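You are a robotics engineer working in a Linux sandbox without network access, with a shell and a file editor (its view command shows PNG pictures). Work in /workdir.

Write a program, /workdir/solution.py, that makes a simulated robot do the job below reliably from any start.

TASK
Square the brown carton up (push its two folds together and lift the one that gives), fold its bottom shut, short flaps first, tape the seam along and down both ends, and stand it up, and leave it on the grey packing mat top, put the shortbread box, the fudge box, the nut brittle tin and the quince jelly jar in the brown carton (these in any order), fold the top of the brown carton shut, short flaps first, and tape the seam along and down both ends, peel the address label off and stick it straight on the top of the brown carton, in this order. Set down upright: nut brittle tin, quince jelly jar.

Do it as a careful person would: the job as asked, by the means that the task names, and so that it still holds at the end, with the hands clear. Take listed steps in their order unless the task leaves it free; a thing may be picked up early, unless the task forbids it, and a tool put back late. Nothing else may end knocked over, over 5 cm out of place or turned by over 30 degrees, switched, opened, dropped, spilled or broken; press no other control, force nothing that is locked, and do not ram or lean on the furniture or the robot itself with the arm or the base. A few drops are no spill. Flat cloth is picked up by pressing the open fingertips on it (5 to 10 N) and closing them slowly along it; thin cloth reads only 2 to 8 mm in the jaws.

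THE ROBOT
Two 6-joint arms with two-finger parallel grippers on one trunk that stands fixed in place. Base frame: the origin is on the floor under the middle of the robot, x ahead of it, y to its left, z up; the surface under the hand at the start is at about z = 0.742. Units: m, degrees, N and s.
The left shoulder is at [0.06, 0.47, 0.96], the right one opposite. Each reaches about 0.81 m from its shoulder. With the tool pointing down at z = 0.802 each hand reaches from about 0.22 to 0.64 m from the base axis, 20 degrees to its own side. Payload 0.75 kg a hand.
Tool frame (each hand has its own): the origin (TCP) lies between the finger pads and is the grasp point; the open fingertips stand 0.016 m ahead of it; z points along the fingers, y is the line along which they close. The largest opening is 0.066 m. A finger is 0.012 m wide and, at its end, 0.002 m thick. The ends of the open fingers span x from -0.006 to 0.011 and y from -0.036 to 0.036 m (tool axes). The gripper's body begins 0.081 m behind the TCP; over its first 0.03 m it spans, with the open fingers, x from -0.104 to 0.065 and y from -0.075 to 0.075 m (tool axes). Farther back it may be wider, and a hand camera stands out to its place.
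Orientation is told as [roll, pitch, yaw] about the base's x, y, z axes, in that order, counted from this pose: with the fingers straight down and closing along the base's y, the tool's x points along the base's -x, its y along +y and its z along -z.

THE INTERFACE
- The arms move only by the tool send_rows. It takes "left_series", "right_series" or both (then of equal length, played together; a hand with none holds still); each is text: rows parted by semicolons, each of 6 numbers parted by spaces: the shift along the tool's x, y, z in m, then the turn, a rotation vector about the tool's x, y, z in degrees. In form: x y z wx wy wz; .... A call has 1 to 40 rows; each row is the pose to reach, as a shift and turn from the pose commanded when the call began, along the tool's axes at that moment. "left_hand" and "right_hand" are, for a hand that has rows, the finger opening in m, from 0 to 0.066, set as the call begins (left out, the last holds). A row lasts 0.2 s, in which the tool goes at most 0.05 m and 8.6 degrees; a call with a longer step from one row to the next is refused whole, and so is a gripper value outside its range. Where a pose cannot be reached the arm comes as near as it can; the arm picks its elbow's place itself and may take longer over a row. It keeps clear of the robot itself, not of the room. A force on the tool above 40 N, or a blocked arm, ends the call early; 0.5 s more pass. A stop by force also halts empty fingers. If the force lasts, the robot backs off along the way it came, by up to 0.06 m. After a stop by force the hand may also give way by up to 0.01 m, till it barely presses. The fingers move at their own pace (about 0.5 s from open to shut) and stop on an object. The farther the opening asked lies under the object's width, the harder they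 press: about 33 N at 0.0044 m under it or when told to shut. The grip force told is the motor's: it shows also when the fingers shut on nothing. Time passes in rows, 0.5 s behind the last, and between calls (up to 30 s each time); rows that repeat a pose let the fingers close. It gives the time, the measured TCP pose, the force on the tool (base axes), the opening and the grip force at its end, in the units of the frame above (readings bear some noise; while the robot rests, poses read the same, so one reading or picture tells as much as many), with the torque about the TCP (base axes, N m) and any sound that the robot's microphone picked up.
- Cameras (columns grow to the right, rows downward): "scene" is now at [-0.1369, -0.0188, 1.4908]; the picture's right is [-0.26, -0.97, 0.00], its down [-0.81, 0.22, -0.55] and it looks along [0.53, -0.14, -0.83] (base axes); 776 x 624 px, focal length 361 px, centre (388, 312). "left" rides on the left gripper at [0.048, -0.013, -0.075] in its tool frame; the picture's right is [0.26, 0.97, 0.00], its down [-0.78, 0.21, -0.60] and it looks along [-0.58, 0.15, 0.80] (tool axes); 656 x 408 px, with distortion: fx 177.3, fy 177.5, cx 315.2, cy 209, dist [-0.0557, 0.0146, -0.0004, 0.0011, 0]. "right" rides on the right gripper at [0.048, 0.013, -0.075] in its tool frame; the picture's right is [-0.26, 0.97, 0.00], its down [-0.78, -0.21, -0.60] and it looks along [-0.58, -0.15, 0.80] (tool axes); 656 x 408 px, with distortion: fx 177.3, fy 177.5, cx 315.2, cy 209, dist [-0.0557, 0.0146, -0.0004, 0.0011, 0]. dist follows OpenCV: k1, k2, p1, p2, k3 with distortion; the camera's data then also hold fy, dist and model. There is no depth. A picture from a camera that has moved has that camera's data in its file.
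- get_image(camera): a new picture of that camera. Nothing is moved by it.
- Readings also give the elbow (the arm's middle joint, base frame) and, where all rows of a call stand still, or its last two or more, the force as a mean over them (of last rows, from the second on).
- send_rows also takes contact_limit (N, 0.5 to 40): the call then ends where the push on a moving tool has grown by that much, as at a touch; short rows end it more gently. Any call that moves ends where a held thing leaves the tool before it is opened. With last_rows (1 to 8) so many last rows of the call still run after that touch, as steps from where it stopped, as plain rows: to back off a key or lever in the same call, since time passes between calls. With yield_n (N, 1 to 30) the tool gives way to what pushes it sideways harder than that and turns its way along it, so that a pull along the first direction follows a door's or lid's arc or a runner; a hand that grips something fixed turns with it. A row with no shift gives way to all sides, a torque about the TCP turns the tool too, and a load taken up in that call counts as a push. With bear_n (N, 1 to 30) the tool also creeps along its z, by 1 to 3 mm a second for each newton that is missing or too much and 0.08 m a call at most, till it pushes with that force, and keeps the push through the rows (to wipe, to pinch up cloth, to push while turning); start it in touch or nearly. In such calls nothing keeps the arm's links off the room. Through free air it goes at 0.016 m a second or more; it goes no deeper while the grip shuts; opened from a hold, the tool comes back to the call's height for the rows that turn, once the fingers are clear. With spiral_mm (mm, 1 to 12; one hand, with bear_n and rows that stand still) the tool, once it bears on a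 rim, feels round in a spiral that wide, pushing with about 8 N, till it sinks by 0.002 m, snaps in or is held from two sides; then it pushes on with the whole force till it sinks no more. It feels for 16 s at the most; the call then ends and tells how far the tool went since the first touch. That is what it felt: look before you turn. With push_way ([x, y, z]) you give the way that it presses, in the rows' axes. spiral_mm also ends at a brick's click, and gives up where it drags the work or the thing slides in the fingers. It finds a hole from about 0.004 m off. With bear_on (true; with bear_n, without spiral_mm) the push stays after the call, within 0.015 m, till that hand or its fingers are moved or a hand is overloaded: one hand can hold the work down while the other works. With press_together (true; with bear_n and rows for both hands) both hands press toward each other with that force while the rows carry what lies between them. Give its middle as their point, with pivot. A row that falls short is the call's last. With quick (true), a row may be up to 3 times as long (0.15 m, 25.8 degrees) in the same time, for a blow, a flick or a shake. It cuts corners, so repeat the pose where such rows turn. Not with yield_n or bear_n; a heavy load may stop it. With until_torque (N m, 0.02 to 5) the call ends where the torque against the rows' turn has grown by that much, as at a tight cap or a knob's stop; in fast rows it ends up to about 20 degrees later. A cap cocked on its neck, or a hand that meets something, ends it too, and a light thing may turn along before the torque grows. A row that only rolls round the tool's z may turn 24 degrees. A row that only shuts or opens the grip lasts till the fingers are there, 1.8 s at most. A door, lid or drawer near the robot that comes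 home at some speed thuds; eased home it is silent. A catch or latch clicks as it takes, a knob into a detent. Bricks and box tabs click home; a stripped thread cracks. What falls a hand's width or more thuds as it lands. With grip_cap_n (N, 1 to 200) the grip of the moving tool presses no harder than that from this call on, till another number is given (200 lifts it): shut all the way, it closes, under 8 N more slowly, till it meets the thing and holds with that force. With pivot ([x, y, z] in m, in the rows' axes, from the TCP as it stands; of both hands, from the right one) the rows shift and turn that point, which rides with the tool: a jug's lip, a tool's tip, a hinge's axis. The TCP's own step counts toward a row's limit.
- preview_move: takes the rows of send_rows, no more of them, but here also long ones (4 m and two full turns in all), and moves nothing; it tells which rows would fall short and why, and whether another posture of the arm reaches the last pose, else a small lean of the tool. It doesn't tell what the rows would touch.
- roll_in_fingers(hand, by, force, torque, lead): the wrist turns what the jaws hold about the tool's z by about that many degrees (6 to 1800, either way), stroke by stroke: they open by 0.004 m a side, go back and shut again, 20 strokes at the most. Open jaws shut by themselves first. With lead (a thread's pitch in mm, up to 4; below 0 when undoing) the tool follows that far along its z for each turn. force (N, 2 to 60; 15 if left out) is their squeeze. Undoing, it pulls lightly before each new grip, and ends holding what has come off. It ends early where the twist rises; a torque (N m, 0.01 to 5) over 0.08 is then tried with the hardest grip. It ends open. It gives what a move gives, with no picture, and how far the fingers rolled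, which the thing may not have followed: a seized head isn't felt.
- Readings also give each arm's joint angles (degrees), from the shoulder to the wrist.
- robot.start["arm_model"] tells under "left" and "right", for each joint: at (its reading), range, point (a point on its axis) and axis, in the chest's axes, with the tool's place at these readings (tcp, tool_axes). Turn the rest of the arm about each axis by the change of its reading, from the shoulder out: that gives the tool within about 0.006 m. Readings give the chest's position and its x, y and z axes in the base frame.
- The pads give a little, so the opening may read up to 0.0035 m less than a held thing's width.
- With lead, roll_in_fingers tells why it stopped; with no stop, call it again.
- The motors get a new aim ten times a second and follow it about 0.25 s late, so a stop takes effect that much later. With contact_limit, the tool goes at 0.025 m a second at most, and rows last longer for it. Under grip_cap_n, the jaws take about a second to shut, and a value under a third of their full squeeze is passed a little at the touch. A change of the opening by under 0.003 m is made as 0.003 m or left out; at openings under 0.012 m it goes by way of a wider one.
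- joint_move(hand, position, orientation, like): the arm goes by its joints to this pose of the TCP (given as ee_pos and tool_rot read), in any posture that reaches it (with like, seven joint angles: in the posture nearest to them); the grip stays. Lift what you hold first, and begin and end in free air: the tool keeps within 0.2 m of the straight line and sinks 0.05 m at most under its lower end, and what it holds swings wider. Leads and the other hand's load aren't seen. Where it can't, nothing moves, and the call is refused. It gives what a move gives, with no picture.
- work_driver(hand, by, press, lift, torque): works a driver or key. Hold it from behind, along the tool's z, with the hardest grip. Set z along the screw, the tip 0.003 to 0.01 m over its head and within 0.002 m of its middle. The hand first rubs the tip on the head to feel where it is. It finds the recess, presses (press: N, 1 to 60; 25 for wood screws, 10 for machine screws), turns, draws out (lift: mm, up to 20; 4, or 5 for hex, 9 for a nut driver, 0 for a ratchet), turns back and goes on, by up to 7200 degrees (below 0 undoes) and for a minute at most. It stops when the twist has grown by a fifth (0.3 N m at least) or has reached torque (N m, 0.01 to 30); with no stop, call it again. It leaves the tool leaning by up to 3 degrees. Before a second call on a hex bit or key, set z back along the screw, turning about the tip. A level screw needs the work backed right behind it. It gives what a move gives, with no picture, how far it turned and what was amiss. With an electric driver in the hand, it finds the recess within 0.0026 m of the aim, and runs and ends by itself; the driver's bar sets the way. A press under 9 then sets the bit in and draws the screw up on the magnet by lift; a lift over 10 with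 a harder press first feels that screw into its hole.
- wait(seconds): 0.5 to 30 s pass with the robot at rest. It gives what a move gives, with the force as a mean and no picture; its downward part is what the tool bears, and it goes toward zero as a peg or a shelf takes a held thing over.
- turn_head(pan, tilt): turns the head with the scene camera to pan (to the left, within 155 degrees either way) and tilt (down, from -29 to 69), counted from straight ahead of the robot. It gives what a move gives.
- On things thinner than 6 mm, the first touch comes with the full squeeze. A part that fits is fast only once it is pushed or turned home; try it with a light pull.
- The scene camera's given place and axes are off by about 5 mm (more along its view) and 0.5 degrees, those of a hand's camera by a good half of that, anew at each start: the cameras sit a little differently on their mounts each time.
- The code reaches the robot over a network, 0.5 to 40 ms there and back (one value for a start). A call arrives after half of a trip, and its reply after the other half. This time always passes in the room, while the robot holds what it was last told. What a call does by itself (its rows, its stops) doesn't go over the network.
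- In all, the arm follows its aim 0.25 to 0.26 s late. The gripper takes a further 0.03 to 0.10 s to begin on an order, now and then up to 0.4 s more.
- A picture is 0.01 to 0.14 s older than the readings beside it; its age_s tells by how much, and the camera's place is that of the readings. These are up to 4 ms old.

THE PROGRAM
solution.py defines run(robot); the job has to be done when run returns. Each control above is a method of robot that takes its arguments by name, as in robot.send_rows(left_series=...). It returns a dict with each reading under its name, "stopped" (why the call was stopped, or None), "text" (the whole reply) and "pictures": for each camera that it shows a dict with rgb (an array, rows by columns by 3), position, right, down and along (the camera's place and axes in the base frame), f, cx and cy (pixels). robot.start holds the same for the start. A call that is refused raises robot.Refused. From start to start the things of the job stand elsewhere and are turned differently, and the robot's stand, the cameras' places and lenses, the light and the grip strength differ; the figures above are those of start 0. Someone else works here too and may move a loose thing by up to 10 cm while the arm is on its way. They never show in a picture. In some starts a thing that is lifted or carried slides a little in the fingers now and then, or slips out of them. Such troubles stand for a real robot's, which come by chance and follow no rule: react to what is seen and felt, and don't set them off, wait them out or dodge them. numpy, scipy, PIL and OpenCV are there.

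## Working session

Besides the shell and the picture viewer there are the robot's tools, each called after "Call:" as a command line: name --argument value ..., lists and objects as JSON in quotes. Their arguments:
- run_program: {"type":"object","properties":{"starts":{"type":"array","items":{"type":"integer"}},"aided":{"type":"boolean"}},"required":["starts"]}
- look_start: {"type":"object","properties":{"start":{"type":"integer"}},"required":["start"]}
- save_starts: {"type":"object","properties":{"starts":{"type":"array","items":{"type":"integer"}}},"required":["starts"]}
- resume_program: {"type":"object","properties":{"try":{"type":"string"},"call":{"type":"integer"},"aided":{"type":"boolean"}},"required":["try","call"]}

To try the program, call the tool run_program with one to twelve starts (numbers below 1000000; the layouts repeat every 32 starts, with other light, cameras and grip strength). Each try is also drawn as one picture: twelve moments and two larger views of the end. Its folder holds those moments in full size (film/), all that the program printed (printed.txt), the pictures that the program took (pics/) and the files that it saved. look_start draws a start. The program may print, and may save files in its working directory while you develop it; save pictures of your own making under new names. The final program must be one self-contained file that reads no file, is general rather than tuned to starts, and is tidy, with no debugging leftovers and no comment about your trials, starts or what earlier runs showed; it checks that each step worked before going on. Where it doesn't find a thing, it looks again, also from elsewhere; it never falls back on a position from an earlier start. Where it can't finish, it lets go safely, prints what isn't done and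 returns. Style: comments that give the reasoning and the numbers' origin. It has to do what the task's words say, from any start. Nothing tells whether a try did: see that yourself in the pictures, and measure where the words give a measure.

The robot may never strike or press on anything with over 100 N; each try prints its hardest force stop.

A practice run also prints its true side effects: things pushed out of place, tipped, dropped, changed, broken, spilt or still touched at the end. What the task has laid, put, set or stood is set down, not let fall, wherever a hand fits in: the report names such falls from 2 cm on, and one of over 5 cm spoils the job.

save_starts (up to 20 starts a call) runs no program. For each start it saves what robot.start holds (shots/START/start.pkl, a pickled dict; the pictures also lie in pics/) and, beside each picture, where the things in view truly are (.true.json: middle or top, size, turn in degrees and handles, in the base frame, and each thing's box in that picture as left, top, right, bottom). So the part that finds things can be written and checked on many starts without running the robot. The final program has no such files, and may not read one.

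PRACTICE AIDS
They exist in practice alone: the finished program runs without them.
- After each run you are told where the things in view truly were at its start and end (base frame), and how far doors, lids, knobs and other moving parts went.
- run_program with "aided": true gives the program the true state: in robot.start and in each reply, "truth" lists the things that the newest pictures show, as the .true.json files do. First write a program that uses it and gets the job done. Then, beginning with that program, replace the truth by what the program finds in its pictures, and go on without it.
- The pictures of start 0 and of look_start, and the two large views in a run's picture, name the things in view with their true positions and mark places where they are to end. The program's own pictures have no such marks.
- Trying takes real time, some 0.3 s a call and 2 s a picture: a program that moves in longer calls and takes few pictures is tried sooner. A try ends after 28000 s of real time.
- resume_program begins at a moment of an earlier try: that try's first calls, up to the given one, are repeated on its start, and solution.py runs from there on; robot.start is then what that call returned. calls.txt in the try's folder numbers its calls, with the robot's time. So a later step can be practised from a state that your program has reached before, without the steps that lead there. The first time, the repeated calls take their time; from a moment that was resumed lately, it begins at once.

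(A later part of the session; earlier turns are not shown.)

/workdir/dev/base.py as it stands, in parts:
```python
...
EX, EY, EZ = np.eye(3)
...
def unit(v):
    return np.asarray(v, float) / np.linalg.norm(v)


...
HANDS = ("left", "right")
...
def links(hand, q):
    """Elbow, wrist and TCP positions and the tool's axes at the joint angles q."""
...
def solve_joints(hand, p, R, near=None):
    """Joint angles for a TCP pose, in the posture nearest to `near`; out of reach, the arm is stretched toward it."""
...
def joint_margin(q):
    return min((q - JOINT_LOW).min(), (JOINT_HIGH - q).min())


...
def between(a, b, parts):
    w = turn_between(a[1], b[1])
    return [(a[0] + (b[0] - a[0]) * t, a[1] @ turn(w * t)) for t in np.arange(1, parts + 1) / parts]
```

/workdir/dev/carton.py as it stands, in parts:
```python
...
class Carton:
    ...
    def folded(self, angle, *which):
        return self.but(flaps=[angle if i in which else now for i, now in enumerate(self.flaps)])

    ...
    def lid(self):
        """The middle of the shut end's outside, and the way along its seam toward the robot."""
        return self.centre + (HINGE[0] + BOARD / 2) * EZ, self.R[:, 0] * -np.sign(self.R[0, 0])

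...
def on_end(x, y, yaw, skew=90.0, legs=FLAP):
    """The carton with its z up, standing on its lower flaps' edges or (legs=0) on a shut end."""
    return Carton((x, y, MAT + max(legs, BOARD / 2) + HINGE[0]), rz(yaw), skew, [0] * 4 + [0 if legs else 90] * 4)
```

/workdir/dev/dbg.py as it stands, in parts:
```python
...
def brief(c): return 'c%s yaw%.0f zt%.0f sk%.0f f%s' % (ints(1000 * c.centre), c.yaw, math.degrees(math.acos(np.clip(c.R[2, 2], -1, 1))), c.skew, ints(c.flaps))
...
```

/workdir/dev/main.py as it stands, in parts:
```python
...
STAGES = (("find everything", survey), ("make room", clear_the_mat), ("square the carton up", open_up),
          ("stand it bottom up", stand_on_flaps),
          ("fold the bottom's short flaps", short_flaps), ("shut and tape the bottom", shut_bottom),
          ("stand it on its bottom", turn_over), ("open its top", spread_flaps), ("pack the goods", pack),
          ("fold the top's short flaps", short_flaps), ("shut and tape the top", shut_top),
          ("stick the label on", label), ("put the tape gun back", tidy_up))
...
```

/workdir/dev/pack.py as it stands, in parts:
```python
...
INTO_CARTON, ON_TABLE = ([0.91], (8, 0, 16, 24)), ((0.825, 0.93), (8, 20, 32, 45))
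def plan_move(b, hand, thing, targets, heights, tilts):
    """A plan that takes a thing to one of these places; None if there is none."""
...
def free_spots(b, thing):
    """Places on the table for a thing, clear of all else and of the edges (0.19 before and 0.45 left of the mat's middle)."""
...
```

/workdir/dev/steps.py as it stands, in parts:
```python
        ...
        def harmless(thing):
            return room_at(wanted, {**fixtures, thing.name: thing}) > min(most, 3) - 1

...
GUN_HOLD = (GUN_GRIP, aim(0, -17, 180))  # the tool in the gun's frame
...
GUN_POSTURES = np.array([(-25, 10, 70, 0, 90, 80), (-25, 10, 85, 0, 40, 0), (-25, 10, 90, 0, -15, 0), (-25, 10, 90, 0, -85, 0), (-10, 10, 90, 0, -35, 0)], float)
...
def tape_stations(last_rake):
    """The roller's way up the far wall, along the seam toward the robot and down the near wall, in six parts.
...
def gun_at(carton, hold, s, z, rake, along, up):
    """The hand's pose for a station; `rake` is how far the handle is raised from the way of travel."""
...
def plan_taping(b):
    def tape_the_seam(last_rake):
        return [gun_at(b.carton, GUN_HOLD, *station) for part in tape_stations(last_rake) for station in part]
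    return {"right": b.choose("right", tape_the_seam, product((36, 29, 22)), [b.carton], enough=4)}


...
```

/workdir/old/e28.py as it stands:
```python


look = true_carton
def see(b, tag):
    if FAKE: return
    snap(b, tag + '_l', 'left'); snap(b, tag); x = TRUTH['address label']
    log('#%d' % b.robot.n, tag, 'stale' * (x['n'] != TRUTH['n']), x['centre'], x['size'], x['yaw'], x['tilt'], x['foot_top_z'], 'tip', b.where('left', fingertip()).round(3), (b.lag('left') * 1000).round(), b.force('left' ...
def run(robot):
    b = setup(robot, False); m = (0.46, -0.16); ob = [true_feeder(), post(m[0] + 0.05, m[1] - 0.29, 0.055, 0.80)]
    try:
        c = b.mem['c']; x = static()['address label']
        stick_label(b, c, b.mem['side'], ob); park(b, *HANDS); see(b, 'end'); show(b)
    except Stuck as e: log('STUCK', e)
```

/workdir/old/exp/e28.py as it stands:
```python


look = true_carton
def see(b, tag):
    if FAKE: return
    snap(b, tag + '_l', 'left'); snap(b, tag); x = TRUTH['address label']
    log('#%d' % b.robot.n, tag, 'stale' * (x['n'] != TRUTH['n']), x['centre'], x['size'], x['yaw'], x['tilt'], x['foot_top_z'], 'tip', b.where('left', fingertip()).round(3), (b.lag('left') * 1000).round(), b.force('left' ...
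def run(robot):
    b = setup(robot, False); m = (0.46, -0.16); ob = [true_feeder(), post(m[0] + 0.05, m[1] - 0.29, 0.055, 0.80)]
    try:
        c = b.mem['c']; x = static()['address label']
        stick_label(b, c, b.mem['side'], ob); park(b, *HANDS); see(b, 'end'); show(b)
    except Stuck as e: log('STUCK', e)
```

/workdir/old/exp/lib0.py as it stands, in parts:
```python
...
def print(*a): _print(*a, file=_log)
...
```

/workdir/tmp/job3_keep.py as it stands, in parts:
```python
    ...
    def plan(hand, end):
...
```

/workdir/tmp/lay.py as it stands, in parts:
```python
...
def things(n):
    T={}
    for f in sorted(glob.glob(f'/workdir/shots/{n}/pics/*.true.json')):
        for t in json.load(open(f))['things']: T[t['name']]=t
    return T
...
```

```bash
cd /workdir; sed -n '/^def tape_seam/,/^def [a-su-z]/p' old/job2.py | head -70; sed -n '/^def see_hold/,/^def /p' old/job2.py old/e26.py | head -50; sed -n 1,50p runs/064_start4/log.txt | cut -c1-170; grep -n "load\|weight\|payload" old/base.py old/job2.py | head
```

```text
def see_hold(b, gun, station):
    top, t = gun.top, gun.seam; left = np.cross(t, EZ); tool_now = b.pose('right'); K[0] += 1
    g = true_gun(b, placed(tool_now, relative(gun.hold, (np.zeros(3), np.eye(3)))), 's%02d' % K[0]); h = relative(g, tool_now)
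    if not FAKE: snap(b, 'g%02d' % K[0], 'right'); pickle.dump((g, h), open('h%02d.pkl' % K[0], 'wb'))
    r = g[0] + g[1] @ ROLLER - top; arm = b.arm['right']
    log('#%d want %.3f %.3f F%s got s%.3f y%.3f z%.3f rake %.0f lean %.0f skew %.0f' % (b.robot.n, *station[:2], station[3:], r @ t, r @ left, r[2], math.degrees(math.atan2(-g[1][2, 0], -g[1][:, 0] @ t)), math.degrees(g[1][2, 2]), math.degrees(g[1][:, 2] @ t)), (1000 * (relative(h, (ROLLER, np.eye(3)))[0] - relative(GUN_HOLD, (ROLLER, np.eye(3)))[0])).round(), b.force('right').round(), '' if FAKE else true_box().centre.round(3)); return h
def peer(b, point, facing, obstacles):
resumed /workdir/runs/061_start4/mark_ready.pkl 0.8 [-0.0004 -0.0003  0.     -0.0002  0.      0.0009]
#3 want -0.167 0.050 F(0, 0) got s-0.164 y-0.013 z0.053 rake 106 lean 4 skew -2 [-6.  0. -7.] [10.  1. -8.] [ 0.444 -0.107  0.794]
#6 want -0.167 0.050 F(0, 0) got s-0.167 y-0.002 z0.053 rake 105 lean 1 skew 1 [-5. -1. -6.] [ 1.  0. -1.] [ 0.444 -0.107  0.794]
#9 want -0.139 -0.050 F(0, 0) got s-0.137 y-0.004 z-0.046 rake 118 lean 1 skew 0 [-5. -2. -6.] [-8. -0. -0.] [ 0.444 -0.107  0.794]
rips 0
TEXT 10 heard: rip
#12 want -0.127 -0.050 F(4, 1) got s-0.128 y-0.007 z-0.046 rake 116 lean 0 skew -1 [-4. -8. -8.] [13. -0. -8.] [ 0.444 -0.107  0.794]
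#15 want -0.127 -0.050 F(8, 2) got s-0.128 y-0.003 z-0.052 rake 113 lean 1 skew -1 [ -3. -23. -10.] [11. -2. -8.] [ 0.444 -0.107  0.794]
#18 want -0.127 -0.035 F(8, 2) got s-0.127 y-0.001 z-0.041 rake 115 lean 1 skew -1 [ -2. -32.  -8.] [ 12.  -1. -10.] [ 0.444 -0.107  0.794]
TEXT 19 heard: rip
#21 want -0.127 -0.020 F(8, 2) got s-0.127 y0.004 z-0.026 rake 115 lean 0 skew 1 [  1. -39.  -3.] [14. -0. -9.] [ 0.444 -0.107  0.794]
TEXT 22 heard: rip
#24 want -0.127 -0.005 F(8, 2) got s-0.128 y0.011 z-0.010 rake 114 lean -0 skew 3 [  4. -48.   7.] [ 5. -3. -9.] [ 0.444 -0.107  0.794]
TEXT 25 heard: rip
#27 want -0.131 0.004 F(0, 0) got s-0.109 y-0.004 z0.027 rake 128 lean -0 skew -1 [ 5. -3.  8.] [-8. -2. -2.] [ 0.444 -0.107  0.794]
#30 want -0.120 0.019 F(0, 0) got s-0.117 y-0.005 z0.020 rake 106 lean 1 skew -1 [ 4. -3.  8.] [10.  2. -7.] [ 0.444 -0.107  0.794]
#33 want -0.106 0.019 F(0, 0) got s-0.099 y-0.004 z0.016 rake 65 lean 1 skew -0 [ 6. -1.  7.] [ 7.  2. -8.] [ 0.444 -0.107  0.794]
rips 4
#36 want -0.106 0.013 F(0.5, -6) got s-0.098 y-0.007 z0.013 rake 62 lean 2 skew -0 [ 5. -3.  6.] [2. 0. 3.] [ 0.444 -0.107  0.793]
#39 want -0.106 0.013 F(2, -10) got s-0.098 y-0.006 z0.013 rake 61 lean 2 skew -1 [ 5. -4.  6.] [ 2. -1.  5.] [ 0.444 -0.107  0.793]
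TEXT 40 heard: rip
#42 want -0.081 0.013 F(2, -10) got s-0.071 y-0.005 z0.013 rake 63 lean 2 skew -1 [ 5. -2.  7.] [ 5.  1. -1.] [ 0.444 -0.107  0.793]
TEXT 43 heard: rip
#45 want -0.055 0.013 F(2, -10) got s-0.048 y-0.006 z0.013 rake 62 lean 2 skew -0 [ 6. -4.  7.] [ 6.  2. -1.] [ 0.444 -0.107  0.793]
TEXT 46 heard: rip
#48 want -0.030 0.013 F(2, -10) got s-0.020 y-0.009 z0.013 rake 63 lean 3 skew -2 [ 5. -2.  6.] [ 5.  3. -1.] [ 0.444 -0.107  0.793]
rips 3
TEXT 51 heard: rip
#53 want 0.000 0.013 F(2, -10) got s0.006 y-0.007 z0.014 rake 57 lean 2 skew 0 [ 5. -4.  6.] [ 5.  3. -1.] [ 0.444 -0.107  0.794]
TEXT 54 heard: rip, rip
#56 want 0.030 0.013 F(2, -10) got s0.040 y-0.006 z0.013 rake 53 lean 2 skew -1 [ 6. -4.  7.] [ 6.  3. -2.] [ 0.444 -0.107  0.794]
TEXT 57 heard: rip
#59 want 0.060 0.013 F(2, -10) got s0.068 y-0.010 z0.013 rake 48 lean 2 skew 1 [ 6. -3.  5.] [1. 1. 4.] [ 0.444 -0.107  0.794]
TEXT 60 heard: rip
#62 want 0.085 0.013 F(2, -10) got s0.087 y-0.006 z0.014 rake 43 lean 2 skew -1 [ 6. -7.  7.] [ 1. -0.  5.] [ 0.444 -0.107  0.794]
TEXT 63 heard: rip
#65 want 0.108 0.013 F(2, -10) got s0.132 y-0.013 z-0.008 rake 47 lean 4 skew -0 [ 6. -2.  6.] [-0. -2. -2.] [ 0.444 -0.107  0.794]
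rips 6
#67 pressed c[ 0.444 -0.107  0.794] yaw153 zt180 sk89 f90,90,90,90,90,90,90,90 | l e[1 1 3] F[-1  0 18] w0 r e[-4  0 -5] F[-1 -2 -2] w22
#70 want 0.114 0.017 F(0, 0) got s0.107 y-0.004 z0.027 rake 38 lean 2 skew -1 [ 6. -2.  7.] [ -1.   0. -11.] [ 0.444 -0.107  0.794]
#73 want 0.135 0.017 F(0, 0) got s0.141 y-0.005 z0.019 rake 38 lean 1 skew 0 [ 6. -2.  6.] [-1. -5. -1.] [ 0.444 -0.107  0.794]
#76 want 0.133 -0.006 F(0, 0) got s0.140 y-0.005 z-0.004 rake 38 lean 1 skew -0 [5. 1. 7.] [-1.  1. -2.] [ 0.444 -0.107  0.794]
#79 want 0.127 -0.006 F(-4, 0) got s0.125 y-0.007 z-0.005 rake 39 lean 2 skew 0 [5. 3. 7.] [  0.   6. -10.] [ 0.444 -0.107  0.794]
#82 want 0.127 -0.008 F(-8, 0) got s0.125 y-0.008 z-0.013 rake 42 lean 1 skew 3 [ 4. 15.  8.] [-4. -2. -2.] [ 0.444 -0.107  0.794]
#85 want 0.127 -0.020 F(-8, -2) got s0.125 y-0.011 z-0.031 rake 42 lean 2 skew 3 [ 2. 23. 10.] [-4. -2. -2.] [ 0.444 -0.107  0.794]
TEXT 86 heard: rip
#88 want 0.127 -0.035 F(-8, -2) got s0.125 y-0.011 z-0.044 rake 42 lean 2 skew 3 [ 1. 29. 11.] [-4. -1. -1.] [ 0.444 -0.107  0.794]
TEXT 89 heard: snap, rip
#91 want 0.127 -0.050 F(-8, -2) got s0.125 y-0.011 z-0.059 rake 42 lean 2 skew 3 [ 0. 35. 12.] [-5. -2. -1.] [ 0.444 -0.107  0.794]
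rips 1
old/base.py:176:    A soft joint sags with the weight that it bears and trails by its friction, which grows
old/base.py:177:    with that weight too. The factors are a least-squares fit to free moves of these arms.
old/base.py:448:        """Go through waypoints against a springy load, leaning on by what the hands lag after each."""
```

```bash
cd /workdir; grep -l "mark_ready\|TapeGun" old/e*.py; sed -n '/^def run/,$p' old/e26.py | head -60; ls runs/064_start4 | head -30; diff <(sed -n '/^def joint_lag/,/^STIFF/p' old/base.py) <(sed -n '/^def joint_lag/,/^STIFF/p' dev/base.py)
```

```text
old/e26.py
def run(robot):
    b = setup(robot, False); m = (0.46, -0.16); ob = [true_feeder(), post(m[0] + 0.05, m[1] - 0.29, 0.055, 0.80)]
    try:
        c = b.mem['c']; gun = TapeGun(c, b.mem['hold']); top, t = lid(c); left = np.cross(t, EZ)
        parts = tape_stations(36); gun.hold = see_hold(b, gun, parts[0][0])
        for part in parts[:3]: log('rips', gun.roll(b, part))
        b.move('left', raised(b.goal('left'), 0.03), step=0.01); b.shift('left', 0.09 * left + 0.03 * EZ)
        log('rips', gun.roll(b, parts[3]))
        R = aim(heading(t) + 120, 55, 180 if b.goal('left')[1][2, 0] > 0 else 0); route = [put(top + y * left + z * EZ, R, fingertip()) for y, z in ((0.09, 0.05), (0.055, 0.02), (0.055, 0))]
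        b.move('left', *route[:2], jaws=0.0); b.move('left', route[2], pushing(route[2], -14 * EZ), step=0.005); show(b, 'pressed')
        log('rips', gun.roll(b, parts[4]))
        b.move('right', *[gun.pose_for(*st)[0] for st in parts[5]]); b.shift('right', -0.12 * left)
        b.move('left', route[1], route[0]); lay_gun(b, *b.mem['gun']); park(b, *HANDS); snap(b, 'M'); c = look(b, c); show(b, 'M')
        h = peer(b, top - 0.114 * t - 0.03 * EZ, -t, [c, *ob]); snap(b, 'far', h); park(b, h); b.mem['c'] = c; mark(b, 'M')
    except Stuck as e: log('STUCK', e)
M.pkl
M.png
calls.txt
far.pkl
far.png
film
film.png
g01.pkl
g01.png
g02.pkl
g02.png
g03.pkl
g03.png
g04.pkl
g04.png
g05.pkl
g05.png
g06.pkl
g06.png
g07.pkl
g07.png
g08.pkl
g08.png
g09.pkl
g09.png
g10.pkl
g10.png
g11.pkl
g11.png
g12.pkl
```

```bash
cd /workdir; sed -n '/^def run/,$p' old/e25.py | head -40; grep -n "def see_hold" -A12 old/e25.py | head -30; head -12 runs/061_start4/log.txt | cut -c1-170;  grep -n "def true_gun" -A16 old/e26.py old/dbg.py | head -40; sed -n '/^def note/,$p' dev/dbg.py | sed -n 8,18p
```

```text
def run(robot):
    b = setup(robot, False); m = (0.46, -0.16); ob = [true_feeder(), post(m[0] + 0.05, m[1] - 0.29, 0.055, 0.80)]
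    try:
        c = b.mem['c']; gun = b.mem['gun']
        top, t = lid(c); left = np.cross(t, EZ); hold = [b.mem['hold']]
        def measure(name=None):
            tool_now = b.pose('right'); g = true_gun(b, placed(tool_now, relative(hold[0], (np.zeros(3), np.eye(3)))), name); h = relative(g, tool_now)
            r = g[0] + g[1] @ ROLLER - top; log('#%d s%.3f y%.3f z%.4f rake %.0f lean %.1f skew %.1f' % (b.robot.n, r @ t, r @ left, r[2], math.degrees(math.atan2(-g[1][2, 0], -g[1][:, 0] @ t)), math.degrees(g[1][2, 2]), math.degrees(g[1][:, 2] @ t)), (1000 * (relative(h, (ROLLER, np.eye(3)))[0] - relative(GUN_HOLD, (ROLLER, np.eye(3)))[0])).round(), b.force('right').round(), '' if FAKE else true_box().centre.round(3)); return h
        parts = tape_route(c, hold[0], 36)
        def go(ws):
            for w in ws: b.move('right', w, step=0.006, swing=3); measure()
        b.move('right', *parts[0]); b.settle('right'); measure()
        go(parts[1])
        b.move('left', raised(b.goal('left'), 0.03), step=0.01); b.shift('left', 0.09 * left + 0.03 * EZ)
        go(parts[2])
        R = aim(heading(t) + 120, 55, 180 if b.goal('left')[1][2, 0] > 0 else 0); route = [put(top + y * left + z * EZ, R, fingertip()) for y, z in ((0.09, 0.05), (0.055, 0.02), (0.055, 0))]
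        b.move('left', *route[:2], jaws=0.0); b.move('left', route[2], pushing(route[2], -14 * EZ), step=0.005); show(b, 'pressed')
        go(parts[3])
        b.move('right', *parts[4]); b.shift('right', -0.12 * left); measure()
        b.move('left', route[1], route[0]); lay_gun(b, *gun); park(b, *HANDS); snap(b, 'M'); c = look(b, c); show(b, 'M')
        h = peer(b, top - 0.114 * t - 0.03 * EZ, -t, [c, *ob]); snap(b, 'far', h); park(b, h); b.mem['c'] = c; mark(b, 'M')
    except Stuck as e: log('STUCK', e)
resumed /workdir/runs/060_start4/mark_L2.pkl
#2 L2 c[ 0.445 -0.105  0.794] yaw153 zt180 sk89 f90,90,90,90,-56,73,-54,73 | l e[ 0 -1 -5] F[ 1 -1  1] w40 r e[-1 -1 -8] F[ 0  0 -3] w40
l fold_a_long_flap room 17 (40, 55, 180) [  29   31   96  -79  -46 -124] 
r hold_both_short_flaps room 12 (18, 180) [ 39  17  86   8  61 153] 
#5 above c[ 0.445 -0.105  0.794] yaw153 zt180 sk89 f90,90,90,90,-56,73,-54,73 | l e[-1 -1  1] F[-4  3  2] w0 r e[ 0  0 -1] F[1 0 2] w66
#6 wedge c[ 0.445 -0.106  0.794] yaw153 zt180 sk89 f90,90,90,90,-56,103,-54,104 | l e[ 0 -1  1] F[-4  3  2] w0 r e[-1  0 -2] F[ 2  1 -1] w62
#7 left c[ 0.444 -0.107  0.794] yaw153 zt180 sk89 f90,90,90,90,-56,105,58,106 | l e[-8 -6 -2] F[-6  7  5] w0 r e[-1 -1 -4] F[-1  0 -1] w63
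#8 out c[ 0.443 -0.107  0.794] yaw152 zt180 sk89 f90,90,90,90,-56,88,57,87 | l e[-9 -7 -2] F[-1  5  5] w0 r e[ 1 -1  1] F[ 1  0 -2] w40
#9 left c[ 0.443 -0.107  0.794] yaw153 zt180 sk89 f90,90,90,90,-56,90,89,90 | l e[3 1 0] F[-2  3  6] w0 r e[ 1 -1  3] F[ 1  0 -3] w40
r fold_a_long_flap room 20 (0, 55, 180) [  7   1 149 111  57  30] 
#12 right c[ 0.443 -0.107  0.794] yaw152 zt180 sk89 f90,90,90,90,89,90,90,90 | l e[ 3  0 -1] F[-2  1  6] w0 r e[0 0 0] F[-4 -2  6] w0
l hold_both_flaps room 15 (35, 42, 0) [58 32 74  5 32 -8] 
old/dbg.py:123:def true_gun(b, prior, name=None):
old/dbg.py-124-    if FAKE: return prior
old/dbg.py-125-    snap(b, name) if name else b.picture('scene')
old/dbg.py-126-    g = TRUTH['red tape gun']
old/dbg.py-127-    if g['n'] != TRUTH['n']: log('gun STALE'); return prior
old/dbg.py-128-    c, h = vec(*g['centre']), vec(*g['handles'][0])
old/dbg.py-129-    def res(w):
old/dbg.py-130-        R = turn(w) @ prior[1]
old/dbg.py-131-        return np.r_[1000 * (R @ vec(0.0938, 0.0169, 0) - (c - h)), wrap(heading(R[:, 0]) - g['yaw']) * math.hypot(*R[:2, 0]), math.degrees(math.acos(np.clip(R[2, 2], -1, 1))) - g['tilt'], 0.05 * w]
old/dbg.py-132-    R = turn(least_squares(res, np.zeros(3)).x) @ prior[1]
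old/dbg.py-133-    return c + R @ vec(0.0375, 0.009, 0), R
old/dbg.py-134-
old/dbg.py-135-def inject(b):
old/dbg.py-136-    """calibration of an earlier run, shifted to the true frame"""
old/dbg.py-137-    if FAKE: return
old/dbg.py-138-    mat, cam, err = pickle.load(open('/workdir/runs/043_start%d/cal.pkl' % (start_no() % 32), 'rb'))
old/dbg.py-139-    off = np.r_[mat[:2] - true_mat()[:2], 0]
        if a[2] > 1 or a[4] < 0.01: log('jump', a[1], a[2], '%.3f %.3f' % a[3:])
    elif k in ('shot', 'adjust'): pass
    elif k == 'place': log('PLACE', 'room %.0f' % a[4][0], a[4][1] and 'nr %d %s' % (a[3].index(a[4][1]), brief(a[4][1])))
    elif k == 'carton':
        b, view, guesses, c, shown = a[1:]; t = true_box() if len(TRUTH) > 1 else None; e = ''
        if t: t = like(t, c); e = 'err%s f%s' % (ints(np.r_[1000 * (c.centre - t.centre - off(b)), turn_between(t.R, c.R) @ t.R[2], c.skew - t.skew]), ints((c.flaps - t.flaps)[:4]))
        log('#%d SEE' % call_no(), brief(c), 'shown %.2f' % shown, e); keep(k, b, view, guesses, c, shown, t)
    elif k in ('thing', 'recheck'):
        b, view, t, score = a[1:]; log('#%d' % call_no(), k, t.name, ints(np.r_[1000 * t.foot[:2], t.yaw]), 'score %.2f' % score, terr(b, t)); keep(k + '_' + t.name[:3], b, view, t, score)
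    elif k == 'hold':
        b, view, hold, match = a[1:]; HOLD[:] = hold, match, true_hold(b, hold); keep(k, b, view, *HOLD)
```

```bash
cd /workdir; tail -32 runs/064_start4/calls.txt | cut -c1-230 | head -24; sed -n '275,290p' runs/076_start0/calls.txt | cut -c1-200; cat tmp/D.py; grep -n "PARK\b" dev/base.py dev/see.py | head -3
```

```text
718 894.4 s get_image
719 895.5 s send_rows
720 895.5 s get_image
721 895.5 s get_image
722 896.9 s send_rows
723 896.9 s get_image
724 896.9 s get_image
725 898.1 s send_rows
726 898.1 s get_image
727 898.1 s get_image
728 899.4 s send_rows
729 899.4 s get_image
730 899.4 s get_image
731 901.9 s send_rows
732 903.2 s send_rows
733 905.8 s send_rows
734 908.5 s joint_move
735 910.2 s joint_move
736 912.1 s joint_move
737 913.8 s joint_move
738 918.7 s send_rows
739 919.8 s send_rows
740 920.9 s send_rows
741 922.9 s joint_move
275 414.3 s get_image
276 416.2 s send_rows
277 419.3 s send_rows
278 421.1 s send_rows
279 421.1 s get_image
280 422.5 s send_rows
281 423.6 s send_rows
282 425.5 s joint_move
283 426.9 s send_rows
284 428.2 s send_rows
285 428.4 s get_image
286 430.0 s send_rows
287 431.2 s send_rows
288 432.4 s send_rows
289 436.5 s joint_move
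290 436.5 s get_image
"""load the dev build at a fake mark: D.py N K code"""
import sys,os,pickle
N,K=int(sys.argv[1]),sys.argv[2]; os.environ['FAKE']=str(N); os.makedirs('/tmp/d',exist_ok=True); os.chdir('/tmp/d')
exec(open('/workdir/solution.py').read()); _log=sys.stdout
m=pickle.load(open(K if '/' in K else '/workdir/tmp/fake/%d/mark_%s.pkl'%(N,K),'rb')); b=object.__new__(Body); vars(b).update(thaw(m['body']))
def attempt(f,*a):
    try: return f(*a)
    except Stuck as e: print(e)
exec(sys.argv[3])
dev/see.py:220:PARK = {"left": (vec(0.28, 0.40, 1.08), aim(-15, 10)), "right": (vec(0.28, -0.48, 1.08), aim(0, 10))}
```

View /workdir/runs/076_start0/film.png

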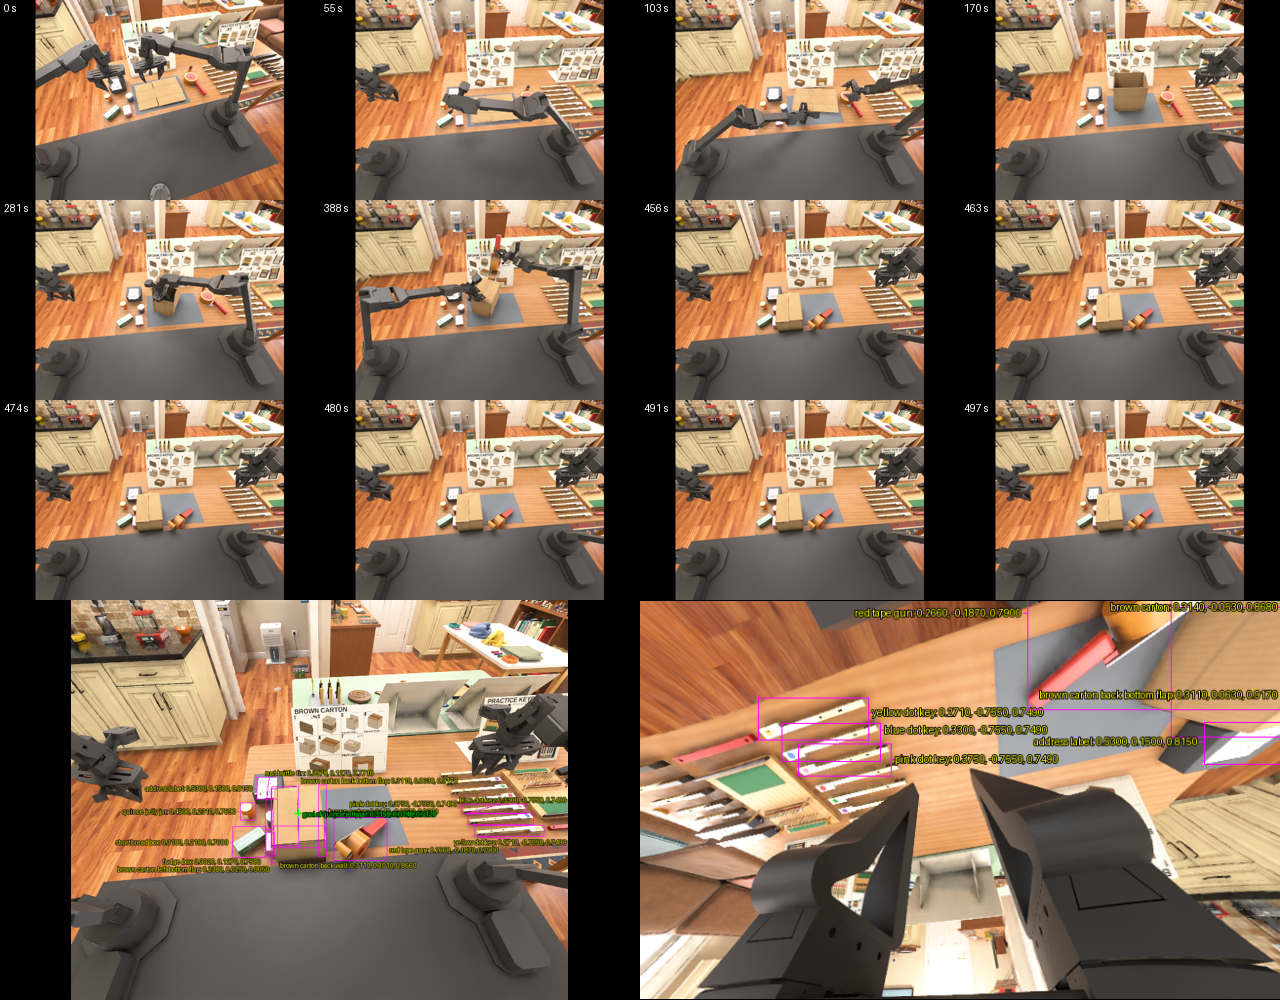

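```bash
cd /workdir; cat old/job3.py | head -130; grep -l "tumble" old/e*.py
```

```text
# ---------------------------------------------------------------- turning the carton over

def tumble(b, carton, end, obstacles):
    """Clamp the long walls between both hands' fingertips and roll the carton a quarter turn away from the robot."""
    across = carton.wall(side_of(carton, (0, 2), "left"))[2]
    near = np.cross(EZ, across)
    way = [(pose.centre, pose.R) for pose in (carton, *turning(carton, end, 0.012), end)]
    plan = {}
    for hand, out in (("left", across), ("right", -across)):
        # Fingertips hold on a wall only while they lie about level, so they lean 12 degrees at most.
        def roll_the_carton(lean, phase, roll):
            side = EZ * cos(phase) + near * sin(phase)
            R = tool(-out * cos(lean) - side * sin(lean), np.cross(out, side), out) @ rz(roll)
            middle = carton.centre + 0.005 * EZ + 0.02 * near + out * (SHORT / 2 + BOARD)
            beside, on = (relative(way[0], put(middle + out * gap, R, fingertip())) for gap in (0.02, 0.001))
            return ([raised(placed(way[0], beside), 0.13), placed(way[0], beside)]
                    + [pushing(placed(frame, on), -8 * frame[1] @ carton.R.T @ out) for frame in way]
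                    + [placed(way[-1], beside), raised(placed(way[-1], beside), 0.13)])

        option, q = choose(hand, roll_the_carton, product((12, 4), (45, 65, 25, 90), (0, 180)), obstacles)
        plan[hand] = roll_the_carton(*option), q
    for hand, (route, q) in plan.items():
        b.jump(hand, *route[0], like=q)
    route = [dict(zip(HANDS, poses)) for poses in zip(plan["left"][0], plan["right"][0])]
    b.move_both(route[1:2], {hand: 0.04 for hand in HANDS})
    b.settle(*HANDS); show(b, 'beside')
    b.move_both([{hand: pose[:2] for hand, pose in route[2].items()}, route[2]], step=0.006); show(b, 'clamped')
    b.move_both(route[3:7], step=0.012, swing=4); show(b, 'half')
    b.move_both(route[7:-3], step=0.012, swing=4); show(b, 'over')
    b.move_both(route[-3:-2], step=0.004); show(b, 'down')
    b.move_both(route[-2:-1], step=0.008)
    b.move_both(route[-1:]); show(b, 'free')
    return end


def steer(b, carton, target, obstacles):
    """Slide the squared carton to `target`, caged at two opposite corners between the open fingers."""
    way = [(pose.centre, pose.R) for pose in (carton, target)]
    first = max(range(4), key=lambda i: unit(carton.corner(i) - carton.centre) @ flat(105))
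    plan = {}
    for hand, i in (("left", first), ("right", first + 2)):
        inward, diagonal = carton.yaw + 45 + 90 * i, unit(carton.centre - carton.corner(i))

        def steer_the_carton(tilt, turned):
            R = aim(inward + turned, tilt)
            beside, on = (relative(way[0], put(carton.corner(i) + depth * flat(inward) + 0.01 * EZ, R, fingertip()))
                          for depth in (-0.015, 0.02))
            return ([raised(placed(way[0], beside), 0.14), placed(way[0], beside), placed(way[0], on)]
                    + [pushing(placed(frame, on), 4 * frame[1] @ carton.R.T @ diagonal) for frame in way]
                    + [placed(way[1], beside), raised(placed(way[1], beside), 0.14)])

        option, q = choose(hand, steer_the_carton, product((50, 60, 40, 70), (0, 10, -10)), [carton, target, *obstacles])
        plan[hand] = steer_the_carton(*option), q
    for hand, (route, q) in plan.items():
        b.jump(hand, *route[0], like=q)
    route = [dict(zip(HANDS, poses)) for poses in zip(plan["left"][0], plan["right"][0])]
    b.move_both(route[1:2], {hand: 0.05 for hand in HANDS}); show(b, 'beside')
    b.move_both(route[2:4], step=0.007, swing=2); show(b, 'caged')
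    b.move_both(route[4:-2], step=0.007, swing=2); show(b, 'steered')
    b.move_both(route[-2:-1], step=0.01)
    b.move_both(route[-1:]); show(b, 'free')
    return target


def tipped(carton, x, y, yaw):
    """The carton after a quarter turn away from the robot, its length having pointed along `yaw`."""
    across = carton.wall(side_of(carton, (0, 2), "left"))[2]
    return carton.but(centre=(x, y, 0), R=rz(yaw + 90 - heading(across)) @ turn(90 * across) @ carton.R).grounded()


def spread(b, carton, flaps, obstacles, to=-98):
    """Bend two facing flaps outward, both at once so that the light carton does not tip."""
    plan = {}
    for hand in HANDS:
        i = side_of(carton, flaps, hand)

        def spread_a_flap(tilt, turned, roll):
            R = aim(heading(carton.flap(i)[0] - SHOULDER[hand]) + turned, tilt, roll)

            def at(angle, gap=0.0):
                hinge, way, normal = carton.flap(i, angle)
                lever = np.interp(-angle, (0, 45, 90), (0.064, 0.05, 0.044))
                pose = put(hinge + way * lever - normal * (0.005 + gap), R, fingertip())
                return pushing(pose, 0 * EZ if gap else -normal * FLAP_SPRING[i % 2] * angle / lever)
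            return ([raised(at(0, 0.02), 0.06), at(0, 0.02)] + [at(angle) for angle in np.linspace(0, to, 7)]
                    + [at(angle, 0.005) for angle in (-70, -45)] + [raised(at(-45, 0.005), 0.1)])
        others = [other_hand(*[pose[:2] for pose in plan["left"][1:3]])] if plan else []
        option, q = choose(hand, spread_a_flap, product((15, 25, 35), (0, 40, -40), (0, 180, 90, -90)), [carton.folded(to, *flaps), *obstacles, *others])
        plan[hand] = spread_a_flap(*option)
        b.jump(hand, *plan[hand][0], like=q)
    route = [dict(zip(HANDS, poses)) for poses in zip(plan["left"], plan["right"])]
    b.move_both(route[1:2], {hand: 0.0 for hand in HANDS})
    b.settle(*HANDS); show(b, 'inside')
    for w in route[2:-3]:
        b.move_both([w], step=0.008); show(b, 'out')
    b.wait(1)
    b.move_both(route[-3:], step=0.015); show(b, 'free')
    return carton.folded(0.7 * (to + 22), *flaps)


FLAP_SPRING = (0.007, 0.005)  # N m a degree, long and short flaps
old/e18.py
```

```bash
cd /workdir; sed -n '/^def move_thing/,/^def [a-ln-z]/p' old/job4.py | head -40;  sed -n '/^def peel_label/,$p' old/job5.py; sed -n '/^def run/,$p' old/e28.py old/e29.py | head -40
```

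```text
def move_thing(b, hand, thing, target, route, q):
    b.jump(hand, *route[0], like=q)
    b.move(hand, route[1], jaws=0.066)
    b.settle(hand); show(b, 'above')
    b.move(hand, route[2], step=0.015)
    b.grip(hand, 0.0); show(b, 'grip')
    b.holding = True
    b.move(hand, *route[3:7], step=0.025)
    b.settle(hand); show(b, 'over')
    b.move(hand, raised(route[7], 0.02), step=0.015)
    b.move(hand, raised(route[7], -0.004), step=0.004, contact_limit=10); show(b, 'down')
    b.holding = False
    b.grip(hand, thing.size[1] + 0.007)
    b.move(hand, *route[8:], step=0.02); show(b, 'free')


def slots(carton, name, packed):
def peel_label(b, middle, yaw, obstacles):
    """Pinch the overhanging end and lift it at 45 degrees; `yaw` points from that end along the label."""
    along = flat(yaw)
    bar = middle - (LABEL[0] / 2 - OVERHANG) * along

    def peel_the_label(tilt, side):
        def at(peeled, angle):
            free = OVERHANG - BITE + peeled
            return put(bar + (peeled - free * cos(angle)) * along + free * sin(angle) * EZ, edgewise(yaw, min(tilt, 90 - angle), side), fingertip())
        start = at(0, 0)
        return ([raised(backed(start, 0.05), 0.06), backed(start, 0.04), start, at(0, 20)]
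                + [at(peeled, min(45, 25 + 1000 * peeled)) for peeled in np.arange(0.01, 0.111, 0.02)] + [raised(at(0.11, 45), 0.06)])

    option, q = choose("left", peel_the_label, product((78, 73), (1, -1)), obstacles, 8)
    route = peel_the_label(*option)
    b.jump("left", *route[0], like=q)
    b.move("left", route[1], jaws=0.03)
    b.settle("left"); see(b, 'before')
    b.move("left", route[2], step=0.01)
    b.settle("left"); see(b, 'astride')
    b.grip("left", 0.0); see(b, 'grip')
    for k, pose in enumerate(route[3:]):
        b.move("left", pose, step=0.005, swing=3); see(b, 'peel%d' % k)
    return option[1]


def stick_label(b, carton, side, obstacles):
    """Lower the label on the lid's left half, free end first; the right hand rubs it on before the left lets go."""
    top, seam = lid(carton)
    middle, free = top + 0.03 * np.cross(seam, EZ), LABEL[0] - BITE

    def lay_the_label(tilt):
        def at(angle):
            point = middle + (free * cos(angle) - LABEL[0] / 2) * seam + (free * sin(angle) + 0.003) * EZ
            return put(point, edgewise(heading(-seam), tilt + 0.3 * angle, side), fingertip())
        return [raised(at(28), 0.05)] + [at(angle) for angle in (28, 22, 15, 8, 0)] + [backed(at(0), 0.04), raised(backed(at(0), 0.06), 0.08)]

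    option, q = choose("left", lay_the_label, product((68, 62)), [carton, *obstacles], 8)
    route = lay_the_label(*option)

    def rub_the_label(turned, tilt, roll):
        R = aim(heading(-seam) + 90 - turned, tilt, roll)
        return [put(middle + s * seam + z * EZ, R, fingertip()) for s in (-0.045, 0.045) for z in (0.1, 0)]

    option, q_right = choose("right", rub_the_label, product((0, 15, -15), (25, 40), (0, 180)), [carton, *obstacles], 8)
    R = rub_the_label(*option)[0][1]

    def dab(*spots):
        for s in spots:
            pose = put(middle + s * seam, R, fingertip())
            b.move("right", raised(pose, 0.012), jaws=0.04)
            b.move("right", pose, pushing(pose, -8 * EZ), step=0.005); see(b, 'dab%d' % (1000 * s))
            b.move("right", raised(pose, 0.012))

    b.jump("left", *route[0], like=q)
    b.settle("left"); see(b, 'over')
    for k, pose in enumerate(route[1:6]):
        b.move("left", pose, step=0.005); see(b, 'lay%d' % k)
    b.jump("right", *rub_the_label(*option)[0], like=q_right)
    dab(-0.03)
    b.grip("left", 0.008); see(b, 'open')
    b.move("left", route[6], step=0.006); see(b, 'back')
    b.move("left", route[7]); see(b, 'away')
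    dab(0, 0.03)
    b.shift("right", 0.1 * EZ)
def run(robot):
    b = setup(robot, False); m = (0.46, -0.16); ob = [true_feeder(), post(m[0] + 0.05, m[1] - 0.29, 0.055, 0.80)]
    try:
        c = b.mem['c']; x = static()['address label']
        stick_label(b, c, b.mem['side'], ob); park(b, *HANDS); see(b, 'end'); show(b)
    except Stuck as e: log('STUCK', e)


def run(robot):
    b = setup(robot); t0 = time.time()
    try:
        park(b, *HANDS); calibrate(b); snap(b, 'scene'); log('time', b.now['time_s'], time.time() - t0, time.process_time())
        for hand, p in (('left', vec(b.mat[0] - 0.05, b.mat[1] + 0.32, 0.95)), ('right', vec(b.mat[0] - 0.08, b.mat[1] - 0.3, 0.95))):
            b.jump(hand, p, aim(heading(p - SHOULDER[hand]), 15), like=solve_joints(hand, *PARK[hand])); b.wait(0.5); snap(b, 'hover_' + hand, hand)
        snap(b, 'scene2')
    except Stuck as e: log('STUCK', e)
```

```bash
cd /workdir; cat > tmp/c1.py <<'EOF'
for c in (on_end(0.45,-0.106,-27).folded(90,0,1,2,3), on_end(0.45,-0.11,-32,legs=0).folded(90,0,1,2,3), on_end(0.43,-0.17,-15).folded(90,0,1,2,3)):
    b.carton=c; plan=plan_taping(b)['right']; q=plan.posture; parts=tape_stations(*plan.option)
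    for part in parts:
        for st in part: q=solve_joints('right',*gun_at(c,GUN_HOLD,*st)[:2],q)
        print(q.round(), links('right',q)[1].round(2))
    right=np.cross(EZ,c.lid()[1]); p,R=gun_at(c,GUN_HOLD,*st)[:2]; a=(p+0.12*right,R); q=solve_joints('right',*a,q); print('torn',q.round(), links('right',q)[1].round(2))
    p,R=gun_at(c,GUN_HOLD,0.0,0.12,50,0,0)[:2]
    for pose in between(a,(p+0.2*right,R),6): q=solve_joints('right',*pose,q); print('  ',q.round(), joint_margin(q).round())
    for q1 in GUN_POSTURES[2::-1]:
        P=np.array([links('right',x)[2] for x in np.linspace(q,q1,11)]); d=unit(P[-1]-P[0]); print('dev',np.linalg.norm(np.cross(P-P[0],d),axis=1).max().round(2), P[0].round(2),P[-1].round(2), P[:,2].min().round(2)); q=q1
EOF
python3 tmp/D.py 0 5 "exec(open('/workdir/tmp/c1.py').read())" 2>&1 | cut -c1-140; ./fk 24 29; tail -n 12 tmp/fake/24/log.txt | cut -c1-200; tail -n 12 tmp/fake/29/log.txt | cut -c1-200
```

```text
r tape_the_seam room 10 [36] [10 37 67 -59 -56 77] 
[ 10.  46.  74. -50. -62.  73.] [ 0.57 -0.38  0.98]
[ 24.  17. 104. -51. -64.  15.] [ 0.43 -0.3   1.07]
[ 34.  11. 116. -41. -62.   4.] [ 0.35 -0.27  1.07]
[ 67.   8. 127. -11. -57. -43.] [ 0.18 -0.18  1.04]
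[ 69.  17. 129.  -8. -66. -51.] [ 0.17 -0.18  0.98]
[ 75.   0. 120.  -0. -42. -46.] [ 0.14 -0.16  1.11]
torn [ 82. -22. 142.  10. -43. -55.] [ 0.09 -0.27  1.11]
   [ 74. -27. 144.  -1. -39. -45.] 26.0
   [ 65. -32. 145. -16. -37. -29.] 25.0
   [ 54. -36. 146. -35. -38. -11.] 24.0
   [ 41. -38. 145. -50. -44.   6.] 25.0
   [ 29. -38. 143. -61. -53.  18.] 27.0
   [ 17. -36. 140. -67. -63.  25.] 30.0
dev 0.11 [ 0.27 -0.24  1.21] [ 0.61 -0.73  1.21] 1.21
dev 0.02 [ 0.61 -0.73  1.21] [ 0.56 -0.7   1.08] 1.08
dev 0.01 [ 0.56 -0.7   1.08] [ 0.46 -0.66  1.1 ] 1.08
r tape_the_seam room 14 [36] [9 37 81 -50 -62 60] 
[  9.  50.  82. -43. -68.  60.] [ 0.55 -0.39  0.9 ]
[ 25.  23. 112. -42. -70.   1.] [ 0.41 -0.31  1.  ]
[ 36.  19. 121. -31. -70.  -9.] [ 0.34 -0.26  0.99]
[ 69.  22. 125.  -2. -68. -50.] [ 0.18 -0.16  0.96]
[ 71.  32. 124.  -1. -76. -55.] [ 0.17 -0.16  0.91]
[ 77.  12. 121.   8. -55. -52.] [ 0.14 -0.14  1.04]
torn [ 86.  -5. 144.  18. -63. -58.] [ 0.08 -0.24  1.04]
   [ 80. -11. 148.  12. -60. -54.] 22.0
   [ 73. -17. 151.   4. -57. -47.] 19.0
   [ 64. -23. 154.  -7. -53. -38.] 16.0
   [ 53. -28. 155. -21. -52. -26.] 15.0
   [ 40. -32. 155. -36. -54. -11.] 15.0
   [ 27. -33. 154. -50. -60.   1.] 16.0
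dev 0.12 [ 0.26 -0.22  1.14] [ 0.61 -0.73  1.21] 1.14
dev 0.02 [ 0.61 -0.73  1.21] [ 0.56 -0.7   1.08] 1.08
dev 0.01 [ 0.56 -0.7   1.08] [ 0.46 -0.66  1.1 ] 1.08
r tape_the_seam room 1 [36] [6 44 54 -69 -68 90] <- obst1 pt[-0.02 -0.08 -0.08] at 3/39
[  6.  52.  62. -63. -71.  87.] [ 0.6  -0.41  0.98]
[ 15.  17. 104. -66. -80.  25.] [ 0.45 -0.37  1.07]
[ 21.   7. 121. -60. -78.  16.] [ 0.37 -0.35  1.07]
[ 54.  -8. 148. -37. -68. -28.] [ 0.18 -0.3   1.04]
[ 57.   5. 151. -32. -80. -43.] [ 0.17 -0.3   0.98]
[ 66. -23. 143. -29. -47. -21.] [ 0.14 -0.29  1.11]
torn [ 54. -54. 159. -53. -43.   6.] [ 0.11 -0.4   1.11]
   [ 31. -53. 156. -68. -61.  21.] 14.0
   [ 14. -49. 153. -73. -77.  27.] 17.0
   [  2. -43. 149. -77. -89.  29.] 11.0
   [ -6. -37. 144. -79. -96.  30.] 4.0
   [ -12.  -31.  139.  -80. -101.   32.] -1.0
   [ -16.  -25.  133.  -81. -105.   33.] -5.0
dev 0.1 [ 0.28 -0.33  1.21] [ 0.61 -0.73  1.21] 1.21
dev 0.02 [ 0.61 -0.73  1.21] [ 0.56 -0.7   1.08] 1.08
dev 0.01 [ 0.56 -0.7   1.08] [ 0.46 -0.66  1.1 ] 1.08
24: Could not open its top: there is no place from which to go on with the carton. fake 24 ok: calls 233 time 382  | mv 0 carry 3 drag 1 low: pin_the_ledge:1  
29: Could not shut and tape the bottom: there is no place from which to go on with the carton. fake 29 ok: calls 77 time 128  | mv 1 carry 1 drag 1 low:  
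PLACE room 13 nr 1 c[450 -130 794] yaw160 zt0 sk90 f[0 -54 0 -54 90 90 90 90]
PLACE room -inf None
STUCK 233 open its top there is no place from which to go on with the carton
PLACE room -inf None
PLACE room 13 nr 1 c[450 -130 794] yaw160 zt0 sk90 f[0 -54 0 -54 90 90 90 90]
PLACE room -inf None
STUCK 233 open its top there is no place from which to go on with the carton
PLACE room -inf None
PLACE room 13 nr 1 c[450 -130 794] yaw160 zt0 sk90 f[0 -54 0 -54 90 90 90 90]
PLACE room -inf None
STUCK 233 open its top there is no place from which to go on with the carton
GAVE UP
PLACE room 8 nr 1 c[450 -140 867] yaw-20 zt0 sk90 f[0 75 0 75 0 0 0 0]
PLACE room -inf None
STUCK 77 shut and tape the bottom there is no place from which to go on with the carton
PLACE room -inf None
PLACE room 8 nr 1 c[450 -140 867] yaw-20 zt0 sk90 f[0 75 0 75 0 0 0 0]
PLACE room -inf None
STUCK 77 shut and tape the bottom there is no place from which to go on with the carton
PLACE room -inf None
PLACE room 8 nr 1 c[450 -140 867] yaw-20 zt0 sk90 f[0 75 0 75 0 0 0 0]
PLACE room -inf None
STUCK 77 shut and tape the bottom there is no place from which to go on with the carton
GAVE UP
```

```bash
cd /workdir; cat > tmp/c1.py <<'EOF'
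print(b.mat, brief(b.carton))
for t in b.things.values(): print(t.name, t.foot.round(3), round(t.yaw), t.size)
_ma=move_aside
def move_aside(b, thing, harmless=bool):
    spots = [spot for spot in free_spots(b, thing)]
    print('aside', thing.name, len(spots), [(tuple(s.foot[:2].round(3).tolist()), harmless(s), [h for h in HANDS if plan_move(b,h,thing,[s],*ON_TABLE)]) for s in spots[::max(1,len(spots)//14)]])
    raise SystemExit
PLANNING[0]+=1
def slide(b,t,f=None): b.carton=t
def spread(b,f): b.carton=b.carton.folded(-54,*f)
def ready_gun(b): pass
STAGES[int(K)][1](b)
EOF
python3 tmp/D.py 24 7 "exec(open('/workdir/tmp/c1.py').read())" 2>&1 | cut -c1-900; python3 tmp/D.py 29 5 "exec(open('/workdir/tmp/c1.py').read())" 2>&1 | cut -c1-900; sed -n '/^def rate_route/,/^class Stuck/p' dev/base.py | head -90
```

```text
[ 0.46 -0.26  0.  ] c[470 -160 794] yaw160 zt0 sk90 f[0 0 0 0 90 90 90 90]
nut brittle tin [0.476 0.032 0.74 ] -5 [0.051 0.051 0.062]
quince jelly jar [0.395 0.095 0.74 ] -101 [0.048 0.048 0.058]
fudge box [ 0.34  -0.027  0.74 ] -153 [0.075 0.05  0.036]
shortbread box [0.314 0.116 0.74 ] -103 [0.11  0.046 0.04 ]
label feeder [0.614 0.031 0.74 ] -26 [0.118 0.12  0.075]
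tape gun [ 0.516 -0.558  0.74 ] 5 [0.108 0.108 0.058]
PLACE room 10 nr 0 c[470 -160 794] yaw160 zt0 sk90 f[0 0 0 0 90 90 90 90]
PLACE room -inf None
PLACE room 13 nr 1 c[450 -130 794] yaw160 zt0 sk90 f[0 -54 0 -54 90 90 90 90]
aside fudge box 2 [((0.32, -0.26), np.True_, []), ((0.52, 0.115), np.True_, [])]
[ 0.46 -0.26  0.  ] c[480 -130 867] yaw-95 zt0 sk90 f[0 75 0 75 0 0 0 0]
quince jelly jar [0.404 0.073 0.74 ] 9 [0.048 0.048 0.058]
fudge box [ 0.361 -0.019  0.74 ] -86 [0.075 0.05  0.036]
shortbread box [0.311 0.101 0.74 ] 103 [0.11  0.046 0.04 ]
label feeder [0.587 0.077 0.74 ] -33 [0.118 0.12  0.075]
tape gun [ 0.516 -0.558  0.74 ] 5 [0.108 0.108 0.058]
nut brittle tin [0.445 0.14  0.74 ] 58 [0.051 0.051 0.062]
PLACE room -inf None
PLACE room 8 nr 1 c[450 -140 867] yaw-20 zt0 sk90 f[0 75 0 75 0 0 0 0]
aside fudge box 83 [((0.32, -0.26), np.True_, []), ((0.32, -0.235), False, []), ((0.32, -0.185), False, []), ((0.32, -0.135), False, []), ((0.32, -0.085), False, []), ((0.32, -0.035), np.True_, []), ((0.345, -0.06), False, []), ((0.47, -0.16), np.True_, []), ((0.495, -0.135), False, []), ((0.62, -0.26), np.True_, []), ((0.62, -0.185), np.True_, []), ((0.645, -0.26), np.True_, []), ((0.645, -0.235), np.True_, []), ((0.645, -0.185), np.True_, []), ((0.645, -0.135), np.True_, []), ((0.645, -0.11), np.True_, []), ((0.645, -0.06), np.True_, [])]
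def rate_route(hand, poses, obstacles=(), least=-180.0, untouched=()):
    """How much room a route leaves (degrees in the joints, mm around the gripper), and its first posture.

    The fingers may go near the obstacles, since they work on them, but not near what is to stay `untouched`.
    """
    best = (least, None)
    poses = [pose[:2] for pose in poses]
    if any(overreach(hand, *pose) > 0 for pose in poses):
        return best
    poses = poses[:1] + [pose for a, b in zip(poses, poses[1:]) for pose in between(a, b, steps_between(a, b, 0.05, 12))]
    room = 1000 * min(clearance(poses, obstacles), finger_room(poses, 0.06, untouched))
    q = solve_joints(hand, *poses[0])
    for first in (q, wrap(q * vec(1, 1, 1, 1, -1, 1) + vec(0, 0, 0, 180, 0, 180))):
        margin, last = room, first
        for pose in poses:
            q = solve_joints(hand, *pose, last)
            # Near its straight posture the wrist would have to whirl round: no more than 35 degrees a step.
            margin = min(margin, joint_margin(q), 35 - np.abs(q - last).max(), abs(q[4]) - 4 if q[4] * last[4] > 0 else -2.5)
            if margin <= best[0]:
                break
            last = q
        else:
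            best = (margin, first)
    return best


Plan = namedtuple("Plan", "route posture option room")


def choose(hand, route, options, obstacles=(), enough=10, least=-3, untouched=()):
    """The plan for the first option whose route leaves enough room, else for the roomiest."""
    best = (-180.0, None, None)
    for option in options:
        margin, q = rate_route(hand, route(*option), obstacles, best[0], untouched)
        if margin > best[0]:
            best = (margin, option, q)
        if margin >= enough:
            break
    note("choose", hand, route.__name__, best, route, obstacles)
    if best[0] < least:
        raise NoWay("the %s hand has no way to %s" % (hand, route.__name__.replace("_", " ")))
    return Plan(route(*best[1]), best[2], best[1], best[0])


# ---------------------------------------------------------------- moving

NO_PUSH = np.zeros((2, 3))


def pushing(pose, force, part=fingertip()):
    """A pose at which `part` of the tool pushes with `force` (N, base axes)."""
    return pose[0], pose[1], np.array([pose[1].T @ force, part])


class Stuck(Exception):
```

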